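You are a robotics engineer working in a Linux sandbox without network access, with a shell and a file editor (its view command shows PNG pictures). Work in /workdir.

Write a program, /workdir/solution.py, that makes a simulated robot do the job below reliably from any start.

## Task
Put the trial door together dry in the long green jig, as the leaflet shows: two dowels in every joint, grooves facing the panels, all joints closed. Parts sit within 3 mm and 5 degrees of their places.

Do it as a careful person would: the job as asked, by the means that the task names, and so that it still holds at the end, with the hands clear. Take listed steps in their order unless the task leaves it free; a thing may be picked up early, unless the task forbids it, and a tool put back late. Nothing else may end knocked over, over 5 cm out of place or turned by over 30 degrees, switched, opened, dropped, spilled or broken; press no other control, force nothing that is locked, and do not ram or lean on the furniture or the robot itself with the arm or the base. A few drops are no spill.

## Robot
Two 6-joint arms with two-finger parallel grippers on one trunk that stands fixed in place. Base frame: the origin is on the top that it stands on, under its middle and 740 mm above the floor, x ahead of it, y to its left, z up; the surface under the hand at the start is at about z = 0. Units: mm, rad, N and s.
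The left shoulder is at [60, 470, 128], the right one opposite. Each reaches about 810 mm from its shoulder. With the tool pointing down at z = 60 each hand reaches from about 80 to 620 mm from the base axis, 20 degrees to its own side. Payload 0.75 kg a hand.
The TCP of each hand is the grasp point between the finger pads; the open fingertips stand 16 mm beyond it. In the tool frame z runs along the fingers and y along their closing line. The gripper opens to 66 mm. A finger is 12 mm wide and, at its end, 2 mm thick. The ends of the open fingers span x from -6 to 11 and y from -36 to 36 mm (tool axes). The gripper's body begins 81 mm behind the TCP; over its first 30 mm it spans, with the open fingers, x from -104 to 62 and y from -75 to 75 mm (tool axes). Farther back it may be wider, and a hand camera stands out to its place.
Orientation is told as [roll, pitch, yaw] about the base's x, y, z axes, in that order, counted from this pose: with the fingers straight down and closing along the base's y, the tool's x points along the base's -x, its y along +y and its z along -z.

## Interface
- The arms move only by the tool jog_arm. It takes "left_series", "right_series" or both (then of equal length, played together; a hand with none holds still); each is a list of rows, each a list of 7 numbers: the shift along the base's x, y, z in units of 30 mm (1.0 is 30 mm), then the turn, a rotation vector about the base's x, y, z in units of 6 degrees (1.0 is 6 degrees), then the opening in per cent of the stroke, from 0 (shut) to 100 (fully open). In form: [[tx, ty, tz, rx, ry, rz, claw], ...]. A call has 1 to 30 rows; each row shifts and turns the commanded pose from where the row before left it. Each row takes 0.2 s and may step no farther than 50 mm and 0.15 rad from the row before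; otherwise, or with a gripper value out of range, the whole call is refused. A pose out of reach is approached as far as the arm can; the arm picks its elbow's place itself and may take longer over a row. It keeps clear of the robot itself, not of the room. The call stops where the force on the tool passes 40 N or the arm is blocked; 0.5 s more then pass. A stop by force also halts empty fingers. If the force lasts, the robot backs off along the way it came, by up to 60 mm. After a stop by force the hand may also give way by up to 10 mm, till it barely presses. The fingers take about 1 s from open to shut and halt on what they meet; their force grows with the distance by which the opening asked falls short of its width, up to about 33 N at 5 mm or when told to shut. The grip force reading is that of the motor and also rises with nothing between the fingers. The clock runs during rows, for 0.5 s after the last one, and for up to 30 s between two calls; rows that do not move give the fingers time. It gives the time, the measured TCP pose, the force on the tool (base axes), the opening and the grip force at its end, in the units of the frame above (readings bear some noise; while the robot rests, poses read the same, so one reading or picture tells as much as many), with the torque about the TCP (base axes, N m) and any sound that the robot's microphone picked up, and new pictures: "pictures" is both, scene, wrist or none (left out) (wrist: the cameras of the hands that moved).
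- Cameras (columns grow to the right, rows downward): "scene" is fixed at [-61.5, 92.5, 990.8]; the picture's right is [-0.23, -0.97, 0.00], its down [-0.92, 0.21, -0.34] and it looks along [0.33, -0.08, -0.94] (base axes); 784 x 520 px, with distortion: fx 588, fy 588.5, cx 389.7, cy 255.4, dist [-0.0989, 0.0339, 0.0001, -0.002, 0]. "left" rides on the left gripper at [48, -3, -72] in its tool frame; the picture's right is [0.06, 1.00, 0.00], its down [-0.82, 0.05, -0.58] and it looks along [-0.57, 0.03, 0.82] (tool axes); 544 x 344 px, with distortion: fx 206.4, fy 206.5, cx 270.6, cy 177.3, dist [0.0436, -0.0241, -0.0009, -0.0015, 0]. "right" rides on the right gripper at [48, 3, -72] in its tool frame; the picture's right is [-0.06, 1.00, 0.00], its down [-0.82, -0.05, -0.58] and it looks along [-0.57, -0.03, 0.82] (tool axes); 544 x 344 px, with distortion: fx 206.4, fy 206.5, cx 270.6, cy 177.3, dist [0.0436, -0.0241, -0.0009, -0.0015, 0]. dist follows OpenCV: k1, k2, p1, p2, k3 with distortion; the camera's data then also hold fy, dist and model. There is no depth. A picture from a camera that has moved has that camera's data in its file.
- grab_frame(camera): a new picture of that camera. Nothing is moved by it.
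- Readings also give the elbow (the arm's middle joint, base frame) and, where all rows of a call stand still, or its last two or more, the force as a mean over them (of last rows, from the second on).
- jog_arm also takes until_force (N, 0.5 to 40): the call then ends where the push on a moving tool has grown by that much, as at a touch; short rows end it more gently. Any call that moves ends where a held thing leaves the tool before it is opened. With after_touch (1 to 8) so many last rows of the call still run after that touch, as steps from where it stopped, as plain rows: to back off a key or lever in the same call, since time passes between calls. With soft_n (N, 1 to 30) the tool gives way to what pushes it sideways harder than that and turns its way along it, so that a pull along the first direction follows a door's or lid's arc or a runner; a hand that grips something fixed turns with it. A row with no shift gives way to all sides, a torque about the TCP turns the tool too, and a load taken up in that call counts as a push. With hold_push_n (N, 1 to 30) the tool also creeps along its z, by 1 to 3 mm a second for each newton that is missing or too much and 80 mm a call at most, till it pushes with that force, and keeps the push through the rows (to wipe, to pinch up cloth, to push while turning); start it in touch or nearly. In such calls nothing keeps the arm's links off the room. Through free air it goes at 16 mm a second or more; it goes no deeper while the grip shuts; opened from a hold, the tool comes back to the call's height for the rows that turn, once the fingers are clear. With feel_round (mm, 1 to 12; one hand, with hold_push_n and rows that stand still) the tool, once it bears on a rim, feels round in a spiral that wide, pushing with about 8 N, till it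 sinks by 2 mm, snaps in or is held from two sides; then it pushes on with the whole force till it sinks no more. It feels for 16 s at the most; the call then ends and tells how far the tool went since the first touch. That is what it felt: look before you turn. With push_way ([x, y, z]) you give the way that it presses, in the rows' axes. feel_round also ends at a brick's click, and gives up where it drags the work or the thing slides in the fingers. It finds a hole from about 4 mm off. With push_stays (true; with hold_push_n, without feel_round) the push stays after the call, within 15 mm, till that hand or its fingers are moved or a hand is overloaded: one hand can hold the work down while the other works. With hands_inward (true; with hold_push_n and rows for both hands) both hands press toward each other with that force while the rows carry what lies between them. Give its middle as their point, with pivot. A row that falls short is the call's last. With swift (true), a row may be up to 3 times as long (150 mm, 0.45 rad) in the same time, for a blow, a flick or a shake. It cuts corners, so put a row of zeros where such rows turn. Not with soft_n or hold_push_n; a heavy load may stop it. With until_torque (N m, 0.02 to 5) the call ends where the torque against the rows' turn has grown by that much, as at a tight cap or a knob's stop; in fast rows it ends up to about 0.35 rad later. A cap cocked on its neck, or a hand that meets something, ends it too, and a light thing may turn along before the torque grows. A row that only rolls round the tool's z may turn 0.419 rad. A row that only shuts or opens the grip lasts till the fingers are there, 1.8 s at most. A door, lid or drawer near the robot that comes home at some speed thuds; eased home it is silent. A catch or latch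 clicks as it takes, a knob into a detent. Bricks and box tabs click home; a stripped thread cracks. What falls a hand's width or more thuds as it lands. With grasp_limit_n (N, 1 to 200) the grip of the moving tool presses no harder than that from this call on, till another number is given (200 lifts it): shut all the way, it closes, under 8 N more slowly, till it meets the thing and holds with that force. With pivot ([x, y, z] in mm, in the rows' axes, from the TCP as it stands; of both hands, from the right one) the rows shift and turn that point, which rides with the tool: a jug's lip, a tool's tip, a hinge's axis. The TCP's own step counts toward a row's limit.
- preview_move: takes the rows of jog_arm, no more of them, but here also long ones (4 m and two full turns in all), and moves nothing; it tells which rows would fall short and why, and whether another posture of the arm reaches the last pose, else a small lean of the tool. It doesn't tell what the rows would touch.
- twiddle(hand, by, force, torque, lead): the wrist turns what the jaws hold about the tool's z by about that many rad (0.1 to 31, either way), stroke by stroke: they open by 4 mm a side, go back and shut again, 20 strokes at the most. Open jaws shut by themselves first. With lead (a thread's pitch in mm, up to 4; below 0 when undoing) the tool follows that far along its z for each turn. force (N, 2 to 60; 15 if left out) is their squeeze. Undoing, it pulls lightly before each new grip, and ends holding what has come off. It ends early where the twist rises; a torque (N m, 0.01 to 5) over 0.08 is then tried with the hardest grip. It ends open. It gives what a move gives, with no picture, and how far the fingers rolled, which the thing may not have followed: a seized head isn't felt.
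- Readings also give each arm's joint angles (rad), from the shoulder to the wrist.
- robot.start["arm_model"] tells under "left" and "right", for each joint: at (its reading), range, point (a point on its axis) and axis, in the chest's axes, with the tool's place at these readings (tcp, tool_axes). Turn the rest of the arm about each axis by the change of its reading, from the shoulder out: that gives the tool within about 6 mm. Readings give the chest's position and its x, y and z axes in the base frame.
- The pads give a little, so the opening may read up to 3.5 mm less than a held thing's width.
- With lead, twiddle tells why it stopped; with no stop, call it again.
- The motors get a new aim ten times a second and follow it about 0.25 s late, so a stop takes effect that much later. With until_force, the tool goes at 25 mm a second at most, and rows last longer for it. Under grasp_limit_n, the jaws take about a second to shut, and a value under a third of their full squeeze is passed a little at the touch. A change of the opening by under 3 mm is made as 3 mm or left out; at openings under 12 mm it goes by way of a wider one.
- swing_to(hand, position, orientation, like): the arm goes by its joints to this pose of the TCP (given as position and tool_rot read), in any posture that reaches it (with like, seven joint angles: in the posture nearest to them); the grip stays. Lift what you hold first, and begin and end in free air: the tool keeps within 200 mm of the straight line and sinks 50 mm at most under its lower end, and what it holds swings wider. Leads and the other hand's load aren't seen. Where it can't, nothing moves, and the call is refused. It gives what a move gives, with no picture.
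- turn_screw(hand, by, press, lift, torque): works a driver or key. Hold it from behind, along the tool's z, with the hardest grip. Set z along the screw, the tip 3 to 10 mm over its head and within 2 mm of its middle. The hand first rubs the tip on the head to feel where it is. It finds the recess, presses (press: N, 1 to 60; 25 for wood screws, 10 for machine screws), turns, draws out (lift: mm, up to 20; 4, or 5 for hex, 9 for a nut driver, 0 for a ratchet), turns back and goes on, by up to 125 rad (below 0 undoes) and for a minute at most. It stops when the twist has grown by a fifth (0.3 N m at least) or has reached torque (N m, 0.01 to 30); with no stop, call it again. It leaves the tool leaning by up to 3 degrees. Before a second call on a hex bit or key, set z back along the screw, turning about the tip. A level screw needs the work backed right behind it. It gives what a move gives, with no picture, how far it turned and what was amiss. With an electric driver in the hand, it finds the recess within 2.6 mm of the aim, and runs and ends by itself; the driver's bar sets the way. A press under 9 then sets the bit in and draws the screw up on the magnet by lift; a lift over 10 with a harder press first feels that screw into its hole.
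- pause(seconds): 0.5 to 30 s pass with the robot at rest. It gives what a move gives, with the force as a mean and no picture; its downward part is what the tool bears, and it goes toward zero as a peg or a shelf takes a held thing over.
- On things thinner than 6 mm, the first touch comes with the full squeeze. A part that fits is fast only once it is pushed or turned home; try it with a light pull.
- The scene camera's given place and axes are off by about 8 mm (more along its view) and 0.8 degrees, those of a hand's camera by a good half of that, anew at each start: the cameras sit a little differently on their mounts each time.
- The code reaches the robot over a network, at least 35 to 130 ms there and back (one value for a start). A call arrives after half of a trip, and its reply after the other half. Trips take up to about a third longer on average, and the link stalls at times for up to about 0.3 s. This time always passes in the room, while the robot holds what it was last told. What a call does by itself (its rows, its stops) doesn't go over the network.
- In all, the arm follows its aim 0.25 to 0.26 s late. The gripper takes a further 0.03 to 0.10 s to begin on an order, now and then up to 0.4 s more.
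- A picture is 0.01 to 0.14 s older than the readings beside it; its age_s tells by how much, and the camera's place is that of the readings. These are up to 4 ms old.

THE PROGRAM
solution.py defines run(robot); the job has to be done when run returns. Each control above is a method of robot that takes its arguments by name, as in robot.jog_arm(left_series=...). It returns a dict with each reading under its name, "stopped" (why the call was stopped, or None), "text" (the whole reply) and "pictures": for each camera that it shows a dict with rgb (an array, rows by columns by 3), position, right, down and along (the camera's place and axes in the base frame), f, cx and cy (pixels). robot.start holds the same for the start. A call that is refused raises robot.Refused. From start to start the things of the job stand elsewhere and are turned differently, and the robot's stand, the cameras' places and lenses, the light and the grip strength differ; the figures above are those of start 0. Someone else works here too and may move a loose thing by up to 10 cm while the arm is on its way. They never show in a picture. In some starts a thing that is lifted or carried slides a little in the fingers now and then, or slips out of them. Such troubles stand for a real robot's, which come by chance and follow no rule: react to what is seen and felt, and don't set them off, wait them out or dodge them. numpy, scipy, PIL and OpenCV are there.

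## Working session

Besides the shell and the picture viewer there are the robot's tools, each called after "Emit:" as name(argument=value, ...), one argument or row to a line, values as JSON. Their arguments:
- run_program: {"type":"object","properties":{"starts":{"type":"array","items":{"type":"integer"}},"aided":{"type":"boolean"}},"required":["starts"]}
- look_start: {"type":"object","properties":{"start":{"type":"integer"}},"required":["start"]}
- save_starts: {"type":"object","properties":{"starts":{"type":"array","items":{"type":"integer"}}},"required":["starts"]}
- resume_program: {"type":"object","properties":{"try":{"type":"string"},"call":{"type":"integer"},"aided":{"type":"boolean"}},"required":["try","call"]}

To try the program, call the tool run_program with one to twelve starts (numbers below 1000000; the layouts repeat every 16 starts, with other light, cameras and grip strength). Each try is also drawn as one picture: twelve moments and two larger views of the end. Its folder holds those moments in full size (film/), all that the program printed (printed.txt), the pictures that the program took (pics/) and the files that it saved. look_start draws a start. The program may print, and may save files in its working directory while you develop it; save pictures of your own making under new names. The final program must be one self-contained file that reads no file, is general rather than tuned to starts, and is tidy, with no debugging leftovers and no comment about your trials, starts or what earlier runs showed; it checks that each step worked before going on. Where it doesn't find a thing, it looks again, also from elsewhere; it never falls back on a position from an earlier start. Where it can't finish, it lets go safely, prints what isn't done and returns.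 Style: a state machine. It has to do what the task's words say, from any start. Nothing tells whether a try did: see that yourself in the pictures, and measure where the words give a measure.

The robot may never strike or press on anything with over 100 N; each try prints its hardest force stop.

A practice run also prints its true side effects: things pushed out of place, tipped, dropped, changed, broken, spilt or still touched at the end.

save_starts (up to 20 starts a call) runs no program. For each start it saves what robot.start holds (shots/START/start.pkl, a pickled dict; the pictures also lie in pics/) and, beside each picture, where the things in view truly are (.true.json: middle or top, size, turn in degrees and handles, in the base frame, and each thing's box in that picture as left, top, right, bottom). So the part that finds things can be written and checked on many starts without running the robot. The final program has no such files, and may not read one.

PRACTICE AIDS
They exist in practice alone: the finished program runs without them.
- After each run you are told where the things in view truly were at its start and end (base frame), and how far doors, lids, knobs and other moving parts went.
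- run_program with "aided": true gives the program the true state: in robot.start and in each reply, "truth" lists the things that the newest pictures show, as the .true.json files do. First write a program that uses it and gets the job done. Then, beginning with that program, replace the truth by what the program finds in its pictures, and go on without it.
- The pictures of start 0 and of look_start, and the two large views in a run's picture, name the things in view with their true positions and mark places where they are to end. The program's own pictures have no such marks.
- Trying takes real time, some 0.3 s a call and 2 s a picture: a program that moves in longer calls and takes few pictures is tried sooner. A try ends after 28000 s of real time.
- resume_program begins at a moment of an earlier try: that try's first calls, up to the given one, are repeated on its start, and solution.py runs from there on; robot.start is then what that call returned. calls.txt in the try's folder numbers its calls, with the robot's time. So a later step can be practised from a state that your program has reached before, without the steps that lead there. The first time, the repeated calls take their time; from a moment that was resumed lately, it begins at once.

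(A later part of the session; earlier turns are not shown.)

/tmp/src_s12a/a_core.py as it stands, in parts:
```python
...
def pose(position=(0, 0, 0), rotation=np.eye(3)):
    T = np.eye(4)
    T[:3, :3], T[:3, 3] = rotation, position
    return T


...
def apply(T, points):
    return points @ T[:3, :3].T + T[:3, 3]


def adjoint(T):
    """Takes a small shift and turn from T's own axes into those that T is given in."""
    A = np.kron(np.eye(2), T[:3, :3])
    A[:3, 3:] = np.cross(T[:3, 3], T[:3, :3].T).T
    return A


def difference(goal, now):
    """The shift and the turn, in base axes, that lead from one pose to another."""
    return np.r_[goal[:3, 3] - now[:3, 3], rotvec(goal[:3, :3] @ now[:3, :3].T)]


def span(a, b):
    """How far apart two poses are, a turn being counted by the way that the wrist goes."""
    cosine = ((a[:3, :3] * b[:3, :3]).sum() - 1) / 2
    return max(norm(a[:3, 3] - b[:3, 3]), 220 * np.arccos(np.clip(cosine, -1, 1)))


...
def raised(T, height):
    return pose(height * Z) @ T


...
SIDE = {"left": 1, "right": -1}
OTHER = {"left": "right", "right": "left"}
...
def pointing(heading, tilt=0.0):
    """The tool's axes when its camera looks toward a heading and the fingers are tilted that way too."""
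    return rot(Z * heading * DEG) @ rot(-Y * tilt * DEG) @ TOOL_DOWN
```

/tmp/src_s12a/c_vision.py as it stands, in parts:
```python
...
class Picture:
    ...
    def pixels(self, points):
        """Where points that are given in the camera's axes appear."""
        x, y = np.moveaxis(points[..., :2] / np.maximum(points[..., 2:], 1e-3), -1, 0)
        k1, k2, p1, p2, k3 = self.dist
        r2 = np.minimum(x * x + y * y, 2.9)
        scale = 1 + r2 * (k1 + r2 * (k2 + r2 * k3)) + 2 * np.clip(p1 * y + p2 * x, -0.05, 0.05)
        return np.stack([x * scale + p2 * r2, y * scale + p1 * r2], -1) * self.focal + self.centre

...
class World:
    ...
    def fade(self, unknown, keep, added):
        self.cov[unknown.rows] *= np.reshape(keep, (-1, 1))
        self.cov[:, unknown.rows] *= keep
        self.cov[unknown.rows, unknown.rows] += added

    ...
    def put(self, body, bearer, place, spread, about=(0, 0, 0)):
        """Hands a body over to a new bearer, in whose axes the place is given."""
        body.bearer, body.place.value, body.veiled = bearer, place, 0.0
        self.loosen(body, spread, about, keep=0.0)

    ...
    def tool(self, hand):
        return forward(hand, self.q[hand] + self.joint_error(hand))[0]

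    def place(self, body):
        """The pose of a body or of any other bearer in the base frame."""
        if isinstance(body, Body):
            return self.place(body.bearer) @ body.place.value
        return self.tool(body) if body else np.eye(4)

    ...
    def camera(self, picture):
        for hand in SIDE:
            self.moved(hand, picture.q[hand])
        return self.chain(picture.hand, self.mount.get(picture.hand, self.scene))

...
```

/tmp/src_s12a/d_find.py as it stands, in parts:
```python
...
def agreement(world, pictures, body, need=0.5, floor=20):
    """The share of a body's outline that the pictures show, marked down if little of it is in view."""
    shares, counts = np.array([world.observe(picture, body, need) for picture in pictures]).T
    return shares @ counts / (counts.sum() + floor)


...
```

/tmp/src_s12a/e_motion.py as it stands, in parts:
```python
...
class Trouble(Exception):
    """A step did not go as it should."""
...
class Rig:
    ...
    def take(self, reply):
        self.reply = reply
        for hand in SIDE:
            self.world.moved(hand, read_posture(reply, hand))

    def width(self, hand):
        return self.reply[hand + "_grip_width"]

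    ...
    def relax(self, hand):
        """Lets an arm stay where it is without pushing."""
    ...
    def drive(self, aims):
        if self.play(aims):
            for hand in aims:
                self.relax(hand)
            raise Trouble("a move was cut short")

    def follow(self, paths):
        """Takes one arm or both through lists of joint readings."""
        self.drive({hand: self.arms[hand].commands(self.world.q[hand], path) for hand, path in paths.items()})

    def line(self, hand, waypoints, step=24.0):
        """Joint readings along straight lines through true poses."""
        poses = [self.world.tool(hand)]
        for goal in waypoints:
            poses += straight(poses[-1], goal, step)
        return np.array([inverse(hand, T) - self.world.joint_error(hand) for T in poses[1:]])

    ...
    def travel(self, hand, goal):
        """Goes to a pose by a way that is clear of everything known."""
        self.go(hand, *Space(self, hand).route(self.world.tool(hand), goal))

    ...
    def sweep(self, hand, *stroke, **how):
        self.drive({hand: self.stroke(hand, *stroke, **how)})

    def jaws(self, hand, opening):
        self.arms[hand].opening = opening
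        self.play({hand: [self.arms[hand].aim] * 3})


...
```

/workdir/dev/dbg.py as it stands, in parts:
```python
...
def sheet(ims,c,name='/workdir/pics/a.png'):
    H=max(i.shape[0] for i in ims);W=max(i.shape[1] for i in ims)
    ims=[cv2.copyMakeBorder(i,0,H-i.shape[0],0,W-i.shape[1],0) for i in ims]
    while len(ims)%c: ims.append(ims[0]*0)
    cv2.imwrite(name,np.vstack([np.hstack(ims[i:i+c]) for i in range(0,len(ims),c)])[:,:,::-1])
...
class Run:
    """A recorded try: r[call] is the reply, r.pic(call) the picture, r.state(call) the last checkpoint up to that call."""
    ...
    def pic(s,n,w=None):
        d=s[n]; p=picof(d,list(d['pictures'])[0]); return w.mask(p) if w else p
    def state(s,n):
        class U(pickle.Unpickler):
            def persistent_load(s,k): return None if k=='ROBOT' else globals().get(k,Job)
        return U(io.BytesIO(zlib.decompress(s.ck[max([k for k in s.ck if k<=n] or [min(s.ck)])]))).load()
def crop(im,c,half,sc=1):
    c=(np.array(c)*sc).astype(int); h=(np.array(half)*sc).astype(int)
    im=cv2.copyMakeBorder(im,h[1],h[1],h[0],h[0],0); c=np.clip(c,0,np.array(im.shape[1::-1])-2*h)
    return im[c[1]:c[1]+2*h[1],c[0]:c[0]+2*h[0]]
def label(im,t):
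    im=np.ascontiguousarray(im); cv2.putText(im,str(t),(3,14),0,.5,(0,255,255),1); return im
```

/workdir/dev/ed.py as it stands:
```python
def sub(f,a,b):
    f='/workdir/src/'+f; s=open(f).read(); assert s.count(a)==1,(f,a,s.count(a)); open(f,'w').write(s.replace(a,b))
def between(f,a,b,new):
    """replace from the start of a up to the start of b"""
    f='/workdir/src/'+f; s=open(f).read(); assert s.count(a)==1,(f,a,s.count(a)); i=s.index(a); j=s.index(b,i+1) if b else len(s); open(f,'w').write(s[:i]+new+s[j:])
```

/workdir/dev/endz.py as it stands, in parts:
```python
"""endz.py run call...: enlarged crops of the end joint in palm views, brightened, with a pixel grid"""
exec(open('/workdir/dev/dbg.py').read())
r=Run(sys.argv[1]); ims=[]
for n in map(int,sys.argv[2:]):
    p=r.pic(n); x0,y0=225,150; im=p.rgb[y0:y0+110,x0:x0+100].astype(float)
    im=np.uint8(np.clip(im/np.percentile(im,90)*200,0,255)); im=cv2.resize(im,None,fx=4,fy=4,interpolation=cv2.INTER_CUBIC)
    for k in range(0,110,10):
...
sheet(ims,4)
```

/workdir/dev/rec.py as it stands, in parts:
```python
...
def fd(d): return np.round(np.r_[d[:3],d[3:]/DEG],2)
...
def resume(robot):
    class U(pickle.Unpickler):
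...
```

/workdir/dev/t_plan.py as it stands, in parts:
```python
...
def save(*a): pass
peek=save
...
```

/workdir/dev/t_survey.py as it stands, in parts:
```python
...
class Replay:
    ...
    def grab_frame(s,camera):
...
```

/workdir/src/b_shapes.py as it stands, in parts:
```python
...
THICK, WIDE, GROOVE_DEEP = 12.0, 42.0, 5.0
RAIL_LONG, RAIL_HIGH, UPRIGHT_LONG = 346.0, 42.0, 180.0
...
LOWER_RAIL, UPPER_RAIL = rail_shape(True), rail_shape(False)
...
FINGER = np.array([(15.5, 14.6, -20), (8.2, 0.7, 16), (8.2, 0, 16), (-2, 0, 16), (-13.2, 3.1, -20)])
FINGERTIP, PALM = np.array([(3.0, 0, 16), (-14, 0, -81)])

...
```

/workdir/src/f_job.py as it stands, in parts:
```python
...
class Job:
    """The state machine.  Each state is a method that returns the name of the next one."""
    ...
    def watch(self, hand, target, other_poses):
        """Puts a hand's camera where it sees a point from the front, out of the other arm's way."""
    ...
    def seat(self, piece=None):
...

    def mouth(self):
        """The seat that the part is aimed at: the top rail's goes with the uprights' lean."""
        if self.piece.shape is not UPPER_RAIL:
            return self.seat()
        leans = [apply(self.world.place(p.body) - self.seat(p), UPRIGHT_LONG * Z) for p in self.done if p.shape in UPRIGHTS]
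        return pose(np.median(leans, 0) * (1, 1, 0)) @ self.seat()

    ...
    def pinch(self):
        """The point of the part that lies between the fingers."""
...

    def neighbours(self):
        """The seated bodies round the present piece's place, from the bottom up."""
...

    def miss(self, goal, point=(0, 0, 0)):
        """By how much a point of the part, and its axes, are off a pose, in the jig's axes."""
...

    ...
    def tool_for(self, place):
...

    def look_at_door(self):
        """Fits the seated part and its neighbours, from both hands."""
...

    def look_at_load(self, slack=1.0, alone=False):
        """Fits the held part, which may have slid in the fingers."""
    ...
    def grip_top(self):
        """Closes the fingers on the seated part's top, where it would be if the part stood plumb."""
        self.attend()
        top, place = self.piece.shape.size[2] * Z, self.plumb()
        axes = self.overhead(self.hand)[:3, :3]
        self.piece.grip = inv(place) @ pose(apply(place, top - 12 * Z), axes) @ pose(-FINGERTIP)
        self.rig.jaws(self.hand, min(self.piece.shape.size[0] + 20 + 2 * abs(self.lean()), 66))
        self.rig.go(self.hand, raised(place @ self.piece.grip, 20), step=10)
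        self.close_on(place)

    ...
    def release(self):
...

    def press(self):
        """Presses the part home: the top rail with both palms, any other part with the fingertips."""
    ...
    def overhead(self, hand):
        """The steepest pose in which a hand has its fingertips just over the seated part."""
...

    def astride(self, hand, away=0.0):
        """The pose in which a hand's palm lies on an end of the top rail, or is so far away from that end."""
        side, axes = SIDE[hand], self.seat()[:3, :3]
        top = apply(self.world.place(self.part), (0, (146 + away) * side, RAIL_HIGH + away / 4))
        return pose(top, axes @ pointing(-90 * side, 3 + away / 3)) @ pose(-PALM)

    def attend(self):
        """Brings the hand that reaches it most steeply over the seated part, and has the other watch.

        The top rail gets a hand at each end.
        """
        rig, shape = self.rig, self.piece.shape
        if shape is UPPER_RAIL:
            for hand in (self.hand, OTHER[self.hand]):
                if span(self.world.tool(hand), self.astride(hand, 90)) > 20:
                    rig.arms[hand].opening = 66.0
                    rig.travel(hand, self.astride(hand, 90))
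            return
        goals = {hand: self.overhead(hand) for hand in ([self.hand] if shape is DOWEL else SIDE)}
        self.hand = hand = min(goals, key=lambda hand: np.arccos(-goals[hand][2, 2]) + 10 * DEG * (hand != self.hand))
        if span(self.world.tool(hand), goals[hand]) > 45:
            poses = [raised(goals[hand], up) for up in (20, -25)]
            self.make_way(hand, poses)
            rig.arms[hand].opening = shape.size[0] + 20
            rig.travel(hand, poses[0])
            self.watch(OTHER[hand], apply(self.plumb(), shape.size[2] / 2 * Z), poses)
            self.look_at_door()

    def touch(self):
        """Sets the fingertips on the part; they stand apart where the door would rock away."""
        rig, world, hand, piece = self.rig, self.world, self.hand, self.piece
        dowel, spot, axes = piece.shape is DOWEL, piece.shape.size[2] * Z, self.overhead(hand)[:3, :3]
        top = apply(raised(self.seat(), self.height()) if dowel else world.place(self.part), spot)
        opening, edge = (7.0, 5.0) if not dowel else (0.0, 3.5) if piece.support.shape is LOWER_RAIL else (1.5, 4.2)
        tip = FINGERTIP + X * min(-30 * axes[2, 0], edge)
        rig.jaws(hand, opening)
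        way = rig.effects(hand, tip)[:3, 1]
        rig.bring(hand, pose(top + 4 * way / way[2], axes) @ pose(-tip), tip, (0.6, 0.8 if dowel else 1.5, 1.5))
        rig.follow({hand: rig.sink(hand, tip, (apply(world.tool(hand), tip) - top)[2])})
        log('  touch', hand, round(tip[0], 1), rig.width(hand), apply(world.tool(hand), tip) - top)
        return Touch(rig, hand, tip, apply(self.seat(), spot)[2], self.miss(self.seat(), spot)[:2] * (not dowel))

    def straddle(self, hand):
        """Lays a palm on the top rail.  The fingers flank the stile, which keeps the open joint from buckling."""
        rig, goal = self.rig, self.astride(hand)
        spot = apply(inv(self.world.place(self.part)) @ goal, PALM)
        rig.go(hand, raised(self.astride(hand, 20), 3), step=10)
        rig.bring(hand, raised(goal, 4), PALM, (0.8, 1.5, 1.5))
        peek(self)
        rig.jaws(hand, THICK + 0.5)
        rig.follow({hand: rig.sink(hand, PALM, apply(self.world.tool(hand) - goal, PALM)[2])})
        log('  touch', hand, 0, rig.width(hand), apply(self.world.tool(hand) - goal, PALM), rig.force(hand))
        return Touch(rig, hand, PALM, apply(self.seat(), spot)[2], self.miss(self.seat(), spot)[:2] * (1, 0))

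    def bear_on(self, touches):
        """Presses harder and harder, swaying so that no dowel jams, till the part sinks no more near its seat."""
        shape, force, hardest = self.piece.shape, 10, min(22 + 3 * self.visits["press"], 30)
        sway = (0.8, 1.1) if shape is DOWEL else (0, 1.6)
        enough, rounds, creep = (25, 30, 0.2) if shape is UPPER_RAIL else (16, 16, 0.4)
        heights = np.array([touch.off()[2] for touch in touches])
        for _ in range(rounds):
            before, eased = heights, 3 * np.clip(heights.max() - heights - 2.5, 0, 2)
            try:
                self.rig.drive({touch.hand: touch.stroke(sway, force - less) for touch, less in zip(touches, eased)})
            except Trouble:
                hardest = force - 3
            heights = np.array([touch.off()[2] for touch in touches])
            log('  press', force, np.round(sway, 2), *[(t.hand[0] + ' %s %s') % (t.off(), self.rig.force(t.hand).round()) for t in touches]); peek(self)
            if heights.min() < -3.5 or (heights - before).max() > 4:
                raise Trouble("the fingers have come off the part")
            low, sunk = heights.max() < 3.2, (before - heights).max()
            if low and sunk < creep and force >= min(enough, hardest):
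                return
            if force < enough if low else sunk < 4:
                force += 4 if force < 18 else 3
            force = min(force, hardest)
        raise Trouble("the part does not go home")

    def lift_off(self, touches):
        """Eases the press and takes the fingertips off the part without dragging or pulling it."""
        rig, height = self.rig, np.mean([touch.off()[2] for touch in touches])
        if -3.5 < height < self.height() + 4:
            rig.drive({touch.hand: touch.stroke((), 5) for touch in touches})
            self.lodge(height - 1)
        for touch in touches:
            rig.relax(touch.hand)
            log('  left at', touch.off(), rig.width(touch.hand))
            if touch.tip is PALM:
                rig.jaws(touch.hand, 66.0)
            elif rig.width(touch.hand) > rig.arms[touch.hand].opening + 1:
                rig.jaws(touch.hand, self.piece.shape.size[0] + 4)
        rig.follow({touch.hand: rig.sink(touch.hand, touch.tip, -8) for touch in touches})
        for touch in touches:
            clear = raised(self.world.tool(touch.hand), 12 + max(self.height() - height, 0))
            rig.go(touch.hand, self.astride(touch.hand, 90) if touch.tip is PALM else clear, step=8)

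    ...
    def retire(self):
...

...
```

```bash
cd /workdir && cat > dev/ylean.py <<'EOF'
"""ylean.py run: refits the uprights near the work freely at every look; prints their tops' offsets"""
exec(open('/workdir/dev/dbg.py').read())
def log(*a): pass
r=Run(sys.argv[1]); P=set(r.pics()); last=None
for n in sorted(r.ck):
    if n not in P or n-1 not in P: continue
    j=r.state(n); w=j.world
    if j.piece is None or j.piece.shape in (LOWER_RAIL,): continue
    key=(j.piece.name,len(j.done),j.state)
    if j.state in ('poise','lower','slide') and key[:2]==(last or ())[:2] and j.state!='lower': continue
    last=key
    ups=[p for p in j.done+[j.piece] if p.shape in UPRIGHTS and p.body and (p is j.piece or p.body in j.neighbours())]
    if not ups: continue
    pics=[r.pic(k,w) for k in (n-1,n)]; out=''
    for h in SIDE:
        for e,s in zip(w.errors[h][1:],(w.DRIFT,w.JITTER)): e.value=e.value*0; w.fade(e,0.0,np.diag(s**2))
    for p in dict.fromkeys(ups): w.put(p.body,p.support.body,p.body.place.value,(0.3,0.7,0.3,0.015,0.015,0.01))
    agreement(w,pics,j.jig); agreement(w,pics,j.rack)
    for p in dict.fromkeys(ups):
        s=agreement(w,pics[::-1],p.body); T=inv(w.place(j.done[0].body))@w.place(p.body)
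        A=adjoint(pose(-180*Z)); sd=np.sqrt(np.diag(A@w.cov[p.body.place.rows,p.body.place.rows]@A.T))
        out+=' | %s top %s (%.1f %.1f) foot y %.1f s%.2f'%(p.name[:6],apply(T-p.seat,180*Z).round(1),sd[0],sd[1],(T-p.seat)[1,3],s)
    print(n,j.state[:5],j.piece.name[-22:],'rail y %.1f'%j.done[0].body.place.value[1,3],out,flush=True)
EOF
(timeout 500 python3 dev/ylean.py 033_start27 > /tmp/y1.txt &  timeout 500 python3 dev/ylean.py 037_start27 > /tmp/y2.txt; wait); cut -c1-230 /tmp/y1.txt | head -34; cut -c1-250 /tmp/y2.txt | head -45 | awk 'NR%2'
```

```text
334 press left stile rail y 0.2  | left s top [-1.7  0.6 13.5] (0.3 0.3) foot y -0.6 s0.91
349 reach left panel rail y -0.0  | left s top [ 0.2 -0.7  0.1] (0.3 0.5) foot y -0.2 s0.93
401 back_ left panel rail y -0.4  | left s top [ 1.6 -2.6 -0.1] (0.6 1.0) foot y -0.5 s0.76
435 lower left panel rail y 0.3  | left s top [ 1.3 -1.2 -0.2] (0.6 0.9) foot y -0.0 s0.80
441 relea left panel rail y 0.1  | left s top [-0.7 -2.  -0.2] (0.6 1.0) foot y -0.2 s0.76
490 press muntin rail y -0.6  | muntin top [-1.5  1.3 15.4] (0.3 0.4) foot y -0.7 s0.87
501 reach right panel rail y -0.9  | muntin top [ 0.7 -0.3  0.1] (0.3 0.5) foot y -0.3 s0.89
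557 back_ right panel rail y -0.5  | muntin top [-3.1 -2.1  3.2] (0.6 0.5) foot y -2.6 s0.83
573 back_ right panel rail y -0.2  | muntin top [ 2.  -0.1  1.2] (0.6 0.6) foot y -1.2 s0.83
605 lower right panel rail y 0.3  | muntin top [ 0.3 -0.1  0.8] (0.4 0.5) foot y -0.7 s0.71
611 relea right panel rail y -0.1  | muntin top [-3.2 -1.   1.1] (0.3 0.5) foot y -3.1 s0.55
615 regri right panel rail y 0.3  | muntin top [ 0.2 -2.7  0.9] (0.3 0.5) foot y -2.4 s0.74
630 lower right panel rail y 0.4  | muntin top [-2.5 -0.1  3.9] (0.3 0.5) foot y -1.4 s0.68
636 relea right panel rail y 0.5  | muntin top [0.8 0.9 0.7] (0.3 0.5) foot y -1.4 s0.77
698 press right stile rail y 0.1  | right  top [ 0.5  0.8 14.3] (0.4 0.4) foot y -0.9 s0.83
707 press right stile rail y 0.0  | right  top [-1.8  0.8 13.9] (0.3 0.3) foot y -0.7 s0.73
720 reach owel in the left stile rail y -0.0  | left s top [-1.4 -0.2 -0. ] (0.7 2.7) foot y -0.1 s0.59
737 lower owel in the left stile rail y -0.4  | left s top [ 0.5  0.7 -0.3] (0.3 0.4) foot y -0.3 s0.74
745 press owel in the left stile rail y -0.5  | left s top [ 0.9 -1.  -0.6] (0.3 0.4) foot y -0.2 s0.77
770 poise owel in the left stile rail y -0.5  | left s top [ 0.3  0.5 -0.1] (0.3 0.5) foot y -0.1 s0.67
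781 lower owel in the left stile rail y -0.7  | left s top [ 0.2  0.6 -0.1] (0.3 0.4) foot y -0.2 s0.62
789 press owel in the left stile rail y -0.6  | left s top [ 0.8  0.6 -0.3] (0.3 0.4) foot y 0.0 s0.66
813 poise dowel in the muntin rail y -0.8  | muntin top [ 0.6  0.8 -0.2] (0.3 0.5) foot y -0.3 s0.77
818 lower dowel in the muntin rail y -0.9  | muntin top [ 0.6  0.7 -0.3] (0.3 0.5) foot y -0.2 s0.77
826 press dowel in the muntin rail y -0.7  | muntin top [ 0.8  0.8 -0.5] (0.3 0.5) foot y 0.1 s0.75
858 poise dowel in the muntin rail y -0.4  | muntin top [15.1 -0.3 -0.9] (0.3 0.5) foot y 0.3 s0.84
865 lower dowel in the muntin rail y -0.4  | muntin top [14.4 -0.7 -1. ] (0.3 0.6) foot y 0.3 s0.76
873 press dowel in the muntin rail y -0.4  | muntin top [14.  -0.5 -1. ] (0.3 0.5) foot y 0.2 s0.79
898 poise wel in the right stile rail y -0.4  | right  top [13.8  0.7 -0.4] (0.3 0.4) foot y -0.0 s0.76
902 lower wel in the right stile rail y -0.4  | right  top [13.7  0.6 -0.3] (0.3 0.5) foot y 0.1 s0.72
910 press wel in the right stile rail y -0.4  | right  top [14.5  0.9 -0.4] (0.3 0.5) foot y -0.0 s0.71
941 poise wel in the right stile rail y 0.3  | right  top [15.6  3.2 -0.2] (0.3 0.4) foot y 0.2 s0.77
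949 lower wel in the right stile rail y 0.4  | right  top [15.5  2.9 -0.1] (0.3 0.5) foot y 0.4 s0.75
957 press wel in the right stile rail y 0.4  | right  top [17.2  2.7 -0.2] (0.3 0.5) foot y 0.4 s0.66
839 reach dowel in the muntin rail y -1.0  | muntin top [ 1.2 -0.3 -0.1] (0.3 0.6) foot y -0.0 s0.84
868 press dowel in the muntin rail y -0.6  | muntin top [ 1.4 -0.1 -0.1] (0.3 0.5) foot y 0.3 s0.71
910 lower wel in the right stile rail y -0.0  | right  top [0.5 0.3 0.1] (0.3 0.4) foot y 0.2 s0.80
935 reach wel in the right stile rail y 0.5  | right  top [-0.5  2.3  0. ] (0.3 0.5) foot y 0.1 s0.74
971 press wel in the right stile rail y 0.6  | right  top [0.8 1.4 0.1] (0.3 0.5) foot y -0.2 s0.70
1010 reach top rail rail y 1.0  | left s top [ 0.  0. -0.] (2.7 2.8) foot y 0.0 s0.00 | muntin top [-0.9  0.3  0. ] (0.4 1.3) foot y 0.0 s0.38 | right  top [-0.5  0.7  0. ] (0.3 0.5) foot y 0.2 s0.68
1050 push top rail rail y 0.8  | left s top [3.2 1.9 0.5] (0.4 0.4) foot y 0.0 s0.77 | muntin top [ 3.3 -1.2  0.1] (0.7 0.8) foot y -0.4 s0.49 | right  top [-3.5 -0.9 -0. ] (1.8 2.6) foot y -0.1 s0.30
1064 press top rail rail y 1.0  | left s top [0.7 2.  0.5] (0.3 0.4) foot y -0.1 s0.63 | muntin top [ 1.8 -0.3  0.4] (2.7 2.8) foot y -0.0 s0.00 | right  top [ 0.4  3.7 -0. ] (0.5 1.7) foot y 0.2 s0.46
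1079 press top rail rail y 1.0  | left s top [-0.7  0.9  0.5] (0.3 0.3) foot y 0.1 s0.38 | muntin top [ 1.8 -0.3  0.4] (2.7 2.8) foot y -0.0 s0.00 | right  top [-1.7  2.1  0. ] (0.3 1.1) foot y 0.1 s0.59
1085 press top rail rail y 1.0  | left s top [-3.7  0.8  0.5] (0.3 0.3) foot y 0.1 s0.47 | muntin top [ 1.8 -0.3  0.4] (2.7 2.8) foot y -0.0 s0.00 | right  top [-4.6 -1.1 -0.1] (0.3 1.2) foot y -0.2 s0.43
1091 press top rail rail y 1.0  | left s top [1.  2.1 0.5] (2.7 2.8) foot y 0.0 s0.03 | muntin top [ 1.8 -0.3  0.4] (2.7 2.8) foot y -0.0 s0.00 | right  top [-4.7  1.4 -0.1] (0.3 1.0) foot y 0.0 s0.39
1097 press top rail rail y 1.0  | left s top [1.  2.1 0.5] (2.7 2.8) foot y 0.0 s0.14 | muntin top [ 1.8 -0.3  0.4] (2.7 2.8) foot y -0.0 s0.00 | right  top [0.3 2.3 0. ] (2.7 2.8) foot y 0.0 s0.19
1103 press top rail rail y 1.0  | left s top [1.  2.1 0.5] (2.7 2.8) foot y 0.0 s0.07 | muntin top [ 1.8 -0.3  0.4] (2.7 2.8) foot y -0.0 s0.00 | right  top [0.3 2.3 0. ] (2.7 2.8) foot y 0.0 s0.21
1109 press top rail rail y 1.0  | left s top [1.  2.1 0.5] (2.7 2.8) foot y 0.0 s0.12 | muntin top [ 1.8 -0.3  0.4] (2.7 2.8) foot y -0.0 s0.00 | right  top [-8.3  2.8 -0.2] (0.3 0.7) foot y -0.1 s0.51
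1115 press top rail rail y 1.0  | left s top [1.  2.1 0.5] (2.7 2.8) foot y 0.0 s0.19 | muntin top [ 1.8 -0.3  0.4] (2.7 2.8) foot y -0.0 s0.00 | right  top [0.3 2.3 0. ] (2.7 2.8) foot y 0.0 s0.14
1121 press top rail rail y 1.0  | left s top [1.  2.1 0.5] (2.7 2.8) foot y 0.0 s0.00 | muntin top [ 1.8 -0.3  0.4] (2.7 2.8) foot y -0.0 s0.00 | right  top [-6.4  2.6 -0.1] (1.5 2.8) foot y 0.0 s0.17
1127 press top rail rail y 1.0  | left s top [1.  2.1 0.5] (2.7 2.8) foot y 0.0 s0.09 | muntin top [ 1.8 -0.3  0.4] (2.7 2.8) foot y -0.0 s0.12 | right  top [0.3 2.3 0. ] (2.7 2.8) foot y 0.0 s0.26
1140 regri top rail rail y 1.1  | left s top [-22.7  -1.1  -0.8] (0.9 2.0) foot y -0.1 s0.69 | muntin top [-20.7  -1.5  -0.9] (0.3 0.4) foot y -0.2 s0.61 | right  top [-20.8   0.4  -0.8] (0.6 1.6) foot y 0.0 s0.18
1155 regri top rail rail y 1.0  | left s top [-21.9  -0.8  -0.7] (0.9 2.1) foot y -0.0 s0.72 | muntin top [-20.4  -1.4  -1. ] (0.3 0.4) foot y -0.0 s0.72 | right  top [-20.1  -0.1  -0.6] (0.6 1.3) foot y -0.2 s0.43
1170 regri top rail rail y 1.0  | left s top [-21.9  -0.8  -0.7] (0.9 2.1) foot y 0.0 s0.62 | muntin top [-20.4  -0.2  -0.9] (0.3 0.7) foot y 0.0 s0.77 | right  top [-20.5   0.2  -0.6] (0.6 1.3) foot y -0.0 s0.38
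1190 regri top rail rail y 1.1  | left s top [-22.   -0.8  -0.6] (0.9 2.1) foot y -0.0 s0.74 | muntin top [-20.5  -1.2  -0.8] (0.3 0.5) foot y -0.1 s0.79 | right  top [-20.1  -0.2  -0.5] (0.6 1.4) foot y 0.0 s0.43
1206 regri top rail rail y 1.0  | left s top [-22.1  -0.8  -0.6] (0.8 1.9) foot y 0.0 s0.69 | muntin top [-20.6  -1.1  -0.8] (0.3 0.4) foot y -0.2 s0.75 | right  top [-20.7   0.   -0.6] (0.7 1.1) foot y -0.1 s0.46
1222 regri top rail rail y 1.0  | left s top [-22.1  -1.4  -0.6] (0.8 1.9) foot y 0.1 s0.71 | muntin top [-20.4  -1.1  -0.8] (0.3 0.4) foot y -0.1 s0.77 | right  top [-20.8   0.2  -0.5] (0.5 1.3) foot y 0.0 s0.46
```

```bash
cd /workdir
python3 - <<'EOF'
exec(open('/workdir/dev/dbg.py').read())
ims=[]
for run,n,c,h,s in (('037_start27',1009,(270,215),(110,100),3.6),('038_start27',1063,(268,275),(55,50),7.2),('037_start27',838,(270,215),(110,100),3.6),('037_start27',896,(270,215),(110,100),3.6)):
    r=Run(run); n=r.pics(n)[0]; im=crop(r.pic(n).rgb,c,h); im=np.uint8(255*(im/255.)**.45); ims.append(label(cv2.resize(im,None,fx=s,fy=s,interpolation=cv2.INTER_CUBIC),n))
sheet(ims,2)
EOF
```

```text
(no output)
```

View /workdir/pics/a.png

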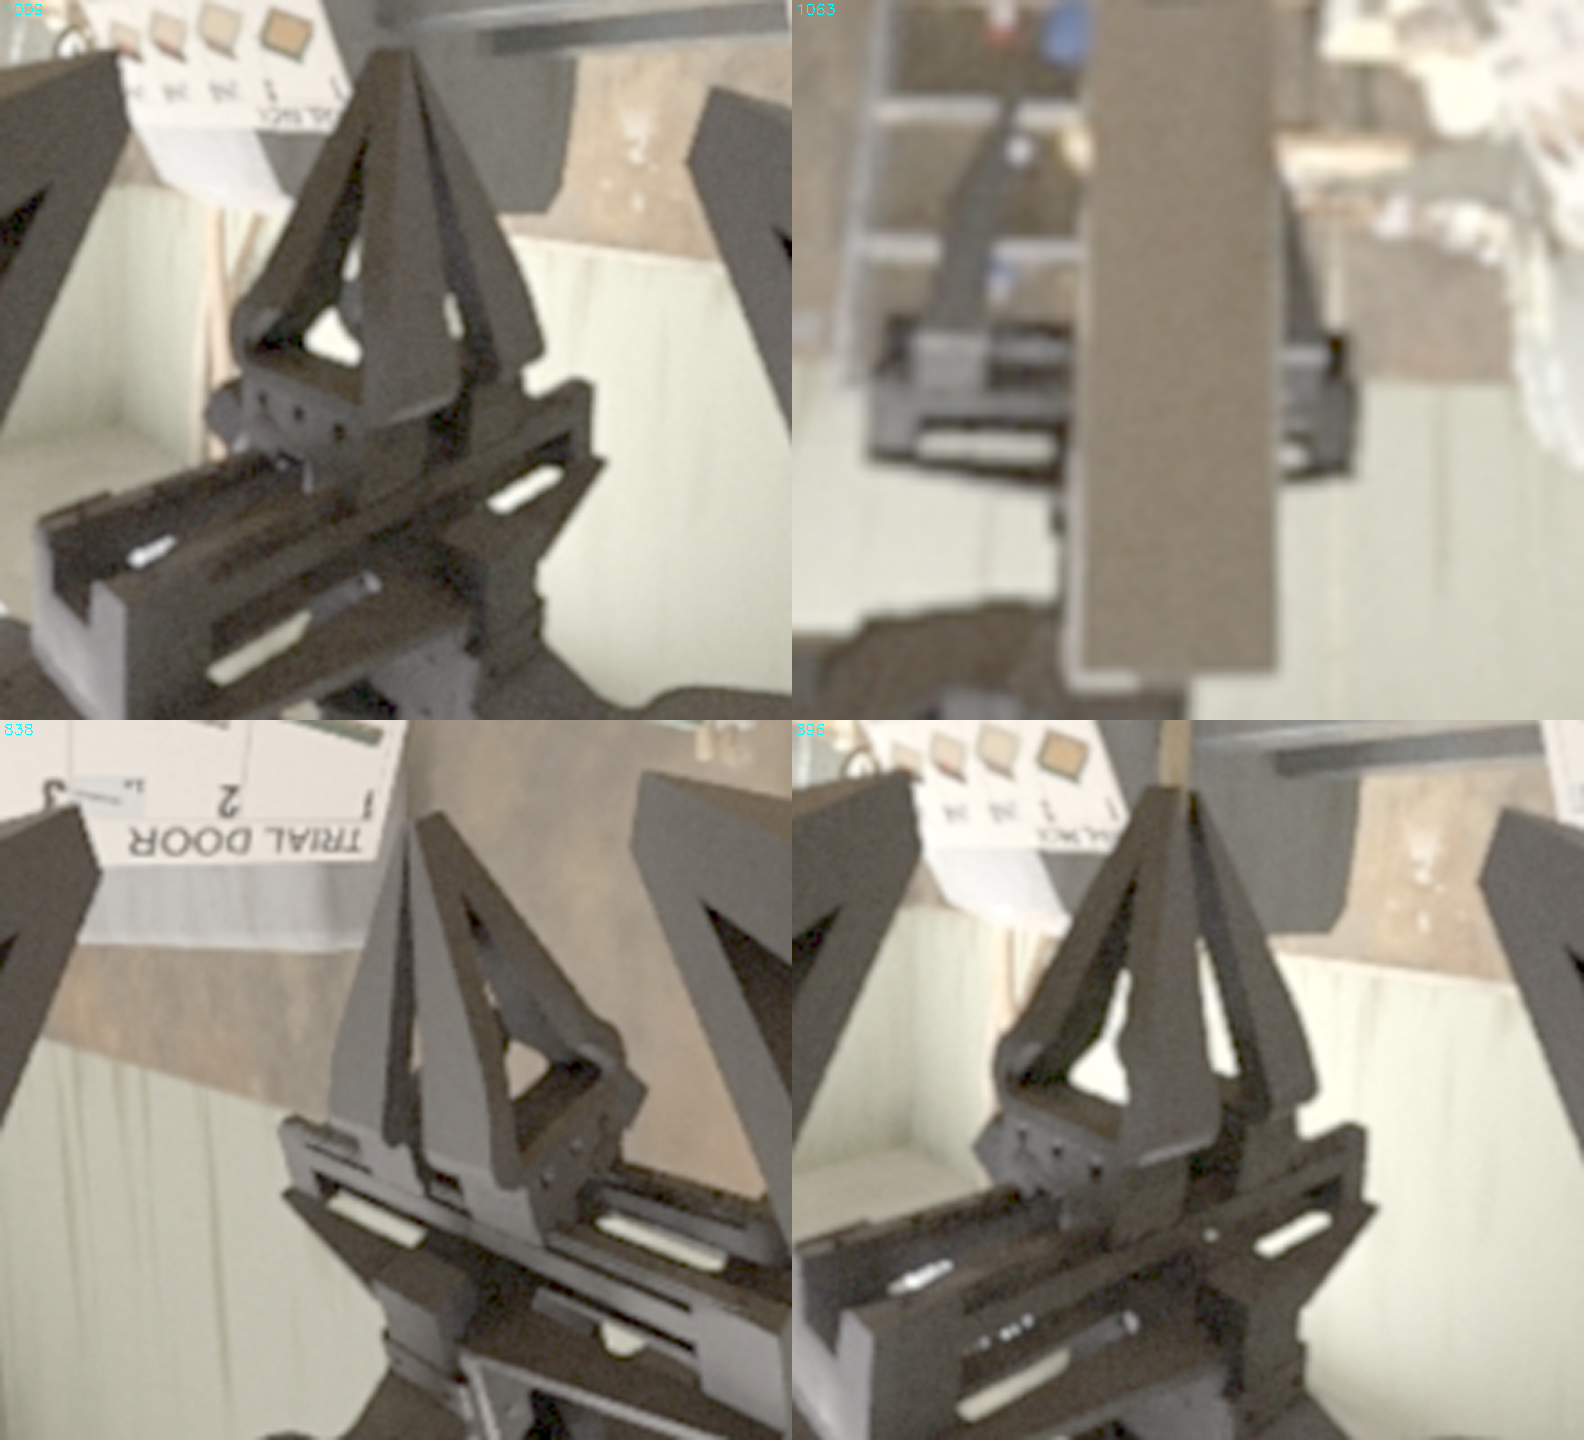

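```bash
cd /workdir && cat > /tmp/e2.py <<'EOF'
exec(open('/workdir/dev/ed.py').read())
sub('b_shapes.py','(-14, 0, -81)','(10, 0, -75)')
sub('f_job.py','''        self.attend()
        touches = [self.straddle(hand) for hand in SIDE] if self.piece.shape is UPPER_RAIL else [self.touch()]
''','''        touches = self.straddle() if self.piece.shape is UPPER_RAIL else [self.touch()]
''')
between('f_job.py','    def astride(self','''        goals = {hand: self.overhead(hand)''','''    def astride(self, hand, away=0.0):
        """The pose in which a hand's palm lies on an end of the top rail, or is so far away from that end."""
        side, axes = SIDE[hand], self.seat()[:3, :3]
        top = apply(self.world.place(self.part), (0, (RAIL_LONG / 2 + away) * side, RAIL_HIGH + away / 8))
        return pose(top, axes @ pointing(-90 * side, 3 + away / 3)) @ pose(-PALM)

    def flank(self):
        """Brings a hand before each end of the top rail."""
        for hand in (self.hand, OTHER[self.hand]):
            if span(self.world.tool(hand), self.astride(hand, 85)) > 20:
                self.rig.arms[hand].opening = 66.0
                self.rig.travel(hand, self.astride(hand, 85))

    def attend(self):
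        """Brings the hand that reaches it most steeply over the seated part, and has the other watch."""
        rig, shape = self.rig, self.piece.shape
''')
sub('f_job.py','''        rig, world, hand, piece = self.rig, self.world, self.hand, self.piece
        dowel, spot''','''        self.attend()
        rig, world, hand, piece = self.rig, self.world, self.hand, self.piece
        dowel, spot''')
between('f_job.py','    def straddle(self','    def bear_on(self','''    def straddle(self):
        """Lays both palms on the top rail.  The fingers flank the stiles, which keeps the open joints from buckling."""
        rig, world = self.rig, self.world
        rig.follow({hand: rig.line(hand, [raised(self.astride(hand, away), 7) for away in (30, 0)], 10) for hand in SIDE})
        for hand in SIDE:
            rig.jaws(hand, THICK + 1)
        peek(self)
        rig.follow({hand: rig.line(hand, [self.astride(hand)], 2) for hand in SIDE})
        log('  touch', 'both', *[(apply(world.tool(h) - self.astride(h), PALM), rig.force(h)) for h in SIDE])
        home = self.seat() @ inv(world.place(self.part))
        return [Palm(rig, hand, home @ self.astride(hand)) for hand in SIDE]

''')
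sub('f_job.py','self.astride(touch.hand, 90) if','self.astride(touch.hand, 85) if')
sub('f_job.py','''        if shape is UPPER_RAIL:
            self.attend()
''','''        if shape is UPPER_RAIL:
            self.flank()
''')
sub('f_job.py','''        self.attend()
        return "check"
''','''        if self.piece.shape is not UPPER_RAIL:
            self.attend()
        return "check"
''')
open('/workdir/src/e_motion.py','a').write('''

class Palm(Touch):
    """A hand's palm on a seated part, with the pose that the hand has when the part is home."""

    def __init__(self, rig, hand, home):
        self.rig, self.hand, self.tip, self.home = rig, hand, PALM, home
        self.drift, self.aim = np.zeros(2), apply(home, PALM)

    def stroke(self, sway, force):
        off = self.off()
        self.drift = np.clip(self.drift + 0.3 * off[:2], -2, 2)
        goal = pose([*-self.drift, off[2] - 0.5]) @ self.home
        return self.rig.stroke(self.hand, self.rig.line(self.hand, [goal]), PALM, sway, force)
''')
EOF
python3 /tmp/e2.py && timeout 250 python3 dev/t_plan.py 320 99 left | tail -2 | cut -c1-200
cat > dev/go3.py <<'EOF'
CAP=1200
def bear_lab(self,touches):
    heights=np.array([t.off()[2] for t in touches])
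    for force in (10,15,20,24,27,30):
        for sway in ([()] if force==10 else [(),(0,1.2),(0,2.5)]):
            before=heights
            try: self.rig.drive({t.hand:t.stroke(sway,force) for t in touches})
            except Trouble: log('cut')
            heights=np.array([t.off()[2] for t in touches])
            log('  press',force,np.round(sway,2),*[(t.hand[0]+' %s %s %s')%(t.off(),fd(difference(self.world.tool(t.hand),t.home))[3:].round(1),self.rig.force(t.hand).round()) for t in touches],[self.rig.width(h) for h in SIDE])
            if len(sway) and sway[1]>2: peek(self)
            if heights.min()<-6 or max(abs(t.off()[0]) for t in touches)>9: raise Trouble('off')
Job.bear_on=bear_lab
@recorded
def run(robot):
    job=resume(robot); rig=job.rig; w=job.world
    if 'time_s' in robot.start: rig.take(robot.start)
    job.hand='left'; job.grip_top(); hand=job.hand
    job.watch('right',apply(job.seat(),-140*Y),[w.tool(hand)]); peek(job)
    lead=0
    for k,amp in enumerate([2,2,2,2,3,3,3,3,4,4,4,4,5,5,5,5,3,2,0,0]):
        side=(-1)**k
        goal=job.seat()@pose((0,side*(amp+lead*(amp>0)),job.miss(job.seat(),job.pinch())[2]-.5))
        rig.sweep(hand,rig.line(hand,[job.tool_for(goal)],step=2),FINGERTIP,(),5)
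        m=job.miss(job.seat(),job.pinch()); log('  rack',side*amp,round(lead,1),fd(m),rig.force(hand).round())
        lead=np.clip(lead+.6*(amp-side*m[1]),0,12)
        rig.robot.grab_frame(camera='right'); save(job)
    rig.relax(hand); job.look_at_load(3); log('  seen',fd(job.miss(job.seat())))
    job.release(); job.flank(); job.look_at_door(); log('  seen',fd(job.miss(job.seat())))
    job.press(); job.flank(); job.look_at_door(); log('  seen',fd(job.miss(job.seat())))
    for h,s in SIDE.items(): job.watch(h,apply(job.seat(),120*s*Y),[])
    peek(job); job.retire()
EOF
python3 dev/mk.py dev/go3.py 037_start27 1060
```

```text
top rail                     t=1502 cpu= 27 touch both (array([0.02, 0.01, 0.01]), array([0., 0., 0.]))
The door is together.
```

Emit:
resume_program(
  try="037_start27",
  call=1060,
)

```text
start 27: the program ran to its end; ended at 2596 s after 116 calls; force stops 0; side effects: none; picture: runs/039_start27/film.png
truly, at the start (base frame, mm): 
truly, at the end (base frame, mm): white door stile middle [320.0, 51.0, 33.0], turned -90.0 degrees; white door stile middle [320.0, 47.0, 264.0], turned -90.0 degrees; white end rail middle [320.0, 203.0, 144.0], turned -89.0 degrees; white middle rail middle [320.0, 50.0, 144.0], turned 90.0 degrees; white end rail middle [321.0, -101.0, 144.0], turned 91.0 degrees; green door panel middle [320.0, 127.0, 144.0], turned 90.0 degrees; green door panel middle [320.0, -25.0, 144.0], turned -90.0 degrees; bored rail middle [355.0, -484.0, 26.0], turned -90.0 degrees; bored rail middle [296.0, -481.0, 26.0], turned -90.0 degrees; bored rail middle [414.0, -479.0, 26.0], turned -89.0 degrees; bored rail middle [237.0, -484.0, 26.0], turned -90.0 degrees; bored rail middle [473.0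, -485.0, 26.0], turned -89.0 degrees; blue-taped backing block middle [492.0, -720.0, 21.0], turned 90.0 degrees; leaflet middle [649.0, -720.0, 133.0], turned -90.0 degrees
```

```bash
cd /workdir; grep -v "CHECKPOINT $" runs/039_start27/log.txt | grep -v nudge | cut -c1-190 | head -90; python3 - <<'EOF'
exec(open('/workdir/dev/dbg.py').read())
r=Run('039_start27')
print([(n,list(r[n]['pictures'])[0][0]) for n in r.pics()])
EOF
```

```text
[1061]   watch right 180 45 72 12
[1064]     wider 42.0 25 0.74
[1064]     wider 118.0 -5 0.8
[1064]     wider 42.0 5 0.64
[1064]   look [0.61 0.77 0.   0.   0.   0.   0.   0.   0.   0.74 0.8  0.64 0.86 0.   0.   0.   0.93 0.64 0.   0.  ]
[1064]   look door 0.84
[1073]   width 11.1 33.2
[1073]   watch right 180 45 72 12
[1077]   rack 2 0 [-0.16 -0.09 11.04 -0.33  0.21  0.11] [  7. -10.   9.]
[1079]   rack -2 1.3 [ 1.86 -2.91 10.64  0.07  0.2   0.26] [-2.  5.  2.]
[1081]   rack 2 0.7 [-1.24  0.32 11.39 -0.54  0.18 -0.06] [ 5. -9.  6.]
[1083]   rack -2 1.7 [ 2.   -2.55 10.61  0.28  0.27  0.25] [-6.  9. -0.]
[1085]   rack 3 1.4 [-2.2   1.38 11.64 -0.49  0.23 -0.07] [  6. -12.   9.]
[1087]   rack -3 2.4 [ 2.83 -3.45 10.62  0.23  0.22  0.3 ] [-6. 11.  0.]
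[1089]   rack 3 2.1 [-3.3   1.67 11.7  -0.53  0.22 -0.19] [  6. -12.  10.]
[1091]   rack -3 2.9 [ 3.02 -4.86 10.44  0.22  0.39  0.23] [-6. 11.  0.]
[1093]   rack 4 1.8 [-3.48  1.15 12.09 -0.72  0.17 -0.26] [  6. -12.  10.]
[1095]   rack -4 3.5 [ 3.55 -5.77 10.4   0.15  0.41  0.23] [-6. 10. -0.]
[1097]   rack 4 2.4 [-2.95  2.28 12.55 -0.52  0.52 -0.49] [  6. -12.   9.]
[1099]   rack -4 3.5 [ 3.51 -5.51 10.48  0.45  0.19  0.12] [-5. 11. -0.]
[1101]   rack 5 2.5 [-3.96  2.86 12.57 -0.59  0.57 -0.41] [  6. -12.  10.]
[1103]   rack -5 3.8 [ 4.42 -6.69 10.74  0.42  0.28  0.19] [-6. 12. -0.]
[1105]   rack 5 2.8 [-3.98  2.95 12.6  -0.61  0.15 -0.43] [  6. -12.   9.]
[1107]   rack -5 4.0 [ 3.04 -6.45 10.49  0.5   0.01  0.29] [-6. 12.  0.]
[1109]   rack 3 3.2 [-2.49  1.7  11.84 -0.42  0.43 -0.22] [  6. -12.   9.]
[1111]   rack -2 4.0 [ 3.59 -4.1  10.42  0.34  0.03  0.25] [-5. 11.  0.]
[1113]   rack 0 2.7 [-0.58 -1.28 10.5  -0.33  0.39  0.18] [  6. -10.   8.]
[1115]   rack 0 3.5 [-2.05 -1.43 10.35 -0.27  0.24 -0.16] [  6. -10.   8.]
[1119]     wider 42.0 5 0.75
[1119]   look [0.61 0.78 0.   0.   0.   0.   0.   0.   0.   0.83 0.   0.75 0.   0.72 0.   0.   0.   0.   0.77 0.87]
[1119]   look load 0.74
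[1119]   tops [array([0.73, 1.81, 0.5 ]), array([-1.26, -0.34,  0.35]), array([-1.68,  2.08, -0.01])]
[1119]   seen [-1.89 -3.11 10.39  0.12 -0.2  -0.45]
[1125]     wider 42.0 5 0.84
[1125]   look [0.75 0.9  0.   0.   0.   0.   0.   0.   0.   0.65 0.   0.84 0.   0.87 0.5  0.94 0.   0.   0.   0.58]
[1125]     wider 346.0 -5 0.85
[1125]   look door 0.85
[1125]   seen [ 0.73 -0.89 10.37  0.39  0.25 -0.16]
[1131]   touch both (array([-0.22,  0.1 ,  0.62]), array([ 3.2 , -2.9 ,  3.25])) (array([0.13, 0.16, 2.23]), array([ 2.92,  2.79, 15.46]))
[1134]   press 10 [] l [-0.84 -0.08 11.24] [-0.1  0.1  0. ] [ 4. -3.  6.] r [ 0.74 -0.54 11.2 ] [-0.3 -0.  -0.3] [ -4. -10.   7.] [13.5, 13.0]
[1135]   press 15 [] l [-0.35 -0.53 11.08] [-0.2 -0.  -0.5] [-1.  1. 14.] r [-1.79 -0.92 11.44] [ 0.4 -0.2 -0.1] [ 5.  6. 14.] [13.5, 12.7]
[1136]   press 15 [0.  1.2] l [ 0.13  1.16 10.38] [-0.3 -0.1 -0.1] [ 2. -3. 16.] r [ 2.61  0.87 11.16] [-0.2 -0.  -0.3] [-4. -8. 12.] [13.5, 13.0]
[1137]   press 15 [0.  2.5] l [ 1.21 -1.59  9.6 ] [-0.   0.2  0. ] [-3.  4. 11.] r [-3.85 -1.87 11.34] [-0.5  0.1  0. ] [-1. -2.  5.] [13.5, 13.2]
[1140]   press 20 [] l [-1.65  1.05  9.71] [-0.3 -0.2  0.1] [ 5. -6. 17.] r [ 1.96  1.07 11.22] [-0.  -0.  -0.1] [-4. -7. 16.] [13.5, 13.2]
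[1141]   press 20 [0.  1.2] l [ 2.12 -1.02  9.05] [-0.3 -0.2 -0.1] [-2.  1. 16.] r [-3.08 -0.86 11.5 ] [ 0.  -0.1 -0.2] [ 2.  1. 13.] [13.5, 13.0]
[1142]   press 20 [0.  2.5] l [-2.    1.16  8.94] [-0.3 -0.1  0.1] [ 5. -3. 15.] r [ 2.94  0.99 11.19] [-0.3 -0.2  0.1] [ 0. -3. 26.] [13.5, 13.2]
[1145]   press 24 [] l [0.51 0.49 8.77] [ 0.1  0.2 -0.3] [-6.  6. 16.] r [-2.13  0.62 11.23] [ 0.2 -0.1 -0.1] [ 4.  5. 18.] [13.5, 12.7]
[1146]   press 24 [0.  1.2] l [-2.16  1.53  8.68] [-0.2  0.2  0. ] [-0.  1. 14.] r [ 2.26  1.47 11.19] [-0.  -0.1  0.2] [ 0. -3. 27.] [13.5, 13.2]
[1147]   press 24 [0.  2.5] l [ 2.47 -1.24  8.46] [-0.5  0.3 -0. ] [-4.  4. 18.] r [-2.69 -1.08 11.28] [-0.2 -0.  -0.1] [ 0.  1. 17.] [13.5, 13.0]
[1150]   press 27 [] l [-1.75  0.35  8.36] [-0.3 -0.1  0.4] [ 3. -2. 19.] r [ 1.39  0.24 11.16] [-0.2  0.2  0.1] [-3. -5. 21.] [13.5, 12.7]
[1151]   press 27 [0.  1.2] l [ 2.52 -0.72  8.08] [-0.5 -0.  -0. ] [-2.  2. 21.] r [-1.58 -0.77 11.27] [ 0.  -0.  -0.2] [ 1.  0. 18.] [13.5, 13.0]
[1152]   press 27 [0.  2.5] l [-2.04  0.84  8.41] [-0.7 -0.   0.1] [ 3. -3. 23.] r [ 2.93  0.46 10.93] [-0.3  0.1  0. ] [-3. -6. 25.] [13.5, 13.0]
[1155]   press 30 [] l [ 0.24 -0.61  8.36] [-0.1 -0.1  0. ] [-4.  6. 22.] r [-0.97 -0.56 11.24] [ 0.5 -0.  -0.4] [ 5.  8. 26.] [13.5, 13.0]
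[1156]   press 30 [0.  1.2] l [-1.8   1.44  8.43] [-0.6  0.2  0.3] [-0. -1. 26.] r [ 1.13  1.3  10.95] [-0.3  0.   0.2] [-2. -4. 27.] [13.5, 12.7]
[1157]   press 30 [0.  2.5] l [ 2.13 -1.53  7.8 ] [-0.4 -0.   0.1] [-0.  2. 28.] r [-2.35 -1.55 11.19] [-0.4 -0.  -0.1] [-1. -2. 19.] [13.5, 13.2]
[1161]   left at [-0.77 -0.08  8.32] 13.5
[1163]   left at [ 1.77  0.87 11.65] 13.0
[1169]     wider 42.0 -5 0.68
[1169]     wider 42.0 5 0.91
[1169]   look [0.73 0.89 0.56 0.   0.   0.   0.   0.   0.   0.68 0.   0.78 0.   0.91 0.   0.   0.   0.   0.   0.  ]
[1169]   look door 0.67
[1169]   seen [-0.9  -0.09 -1.56 -0.23 -0.06 -0.14]
[1169]   watch left 180 45 48 34
[1170]   watch right 180 45 72 12
[1176] real 536.4501724243164
[(1063, 'r'), (1064, 'l'), (1075, 'r'), (1076, 'l'), (1078, 'r'), (1080, 'r'), (1082, 'r'), (1084, 'r'), (1086, 'r'), (1088, 'r'), (1090, 'r'), (1092, 'r'), (1094, 'r'), (1096, 'r'), (1098, 'r'), (1100, 'r'), (1102, 'r'), (1104, 'r'), (1106, 'r'), (1108, 'r'), (1110, 'r'), (1112, 'r'), (1114, 'r'), (1116, 'r'), (1118, 'r'), (1119, 'l'), (1124, 'r'), (1125, 'l'), (1129, 'r'), (1130, 'l'), (1132, 'r'), (1133, 'l'), (1138, 'r'), (1139, 'l'), (1143, 'r'), (1144, 'l'), (1148, 'r'), (1149, 'l'), (1153, 'r'), (1154, 'l'), (1158, 'r'), (1159, 'l'), (1168, 'r'), (1169, 'l'), (1172, 'r'), (1173, 'l')]
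```

```bash
cd /workdir && python3 - <<'EOF'
exec(open('/workdir/dev/dbg.py').read())
r=Run('039_start27'); ims=[]
for n in (1075,1078,1080,1090,1092,1102,1104,1106,1108,1116):
    j=r.state(n); w=j.world; p=r.pic(n); c=p.pixels(apply(inv(w.camera(p)[0])@j.seat(),np.array([0,-152,4.])))
    im=crop(p.rgb,c,(40,28)); ims.append(label(cv2.resize(im,None,fx=5,fy=5,interpolation=cv2.INTER_CUBIC),n))
sheet(ims,4); a=cv2.imread('pics/a.png')
sheet([label(r.pic(n).rgb,n) for n in (1075,1172,1173)],3); b=cv2.imread('pics/a.png')
cv2.imwrite('pics/a.png',np.vstack([a,b[:,:1600]]))
EOF
cp pics/a.png pics/b.png; python3 dev/endz.py 039_start27 1130 1133 1144 1159 1129 1132 1143 1158
```

```text
(no output)
```

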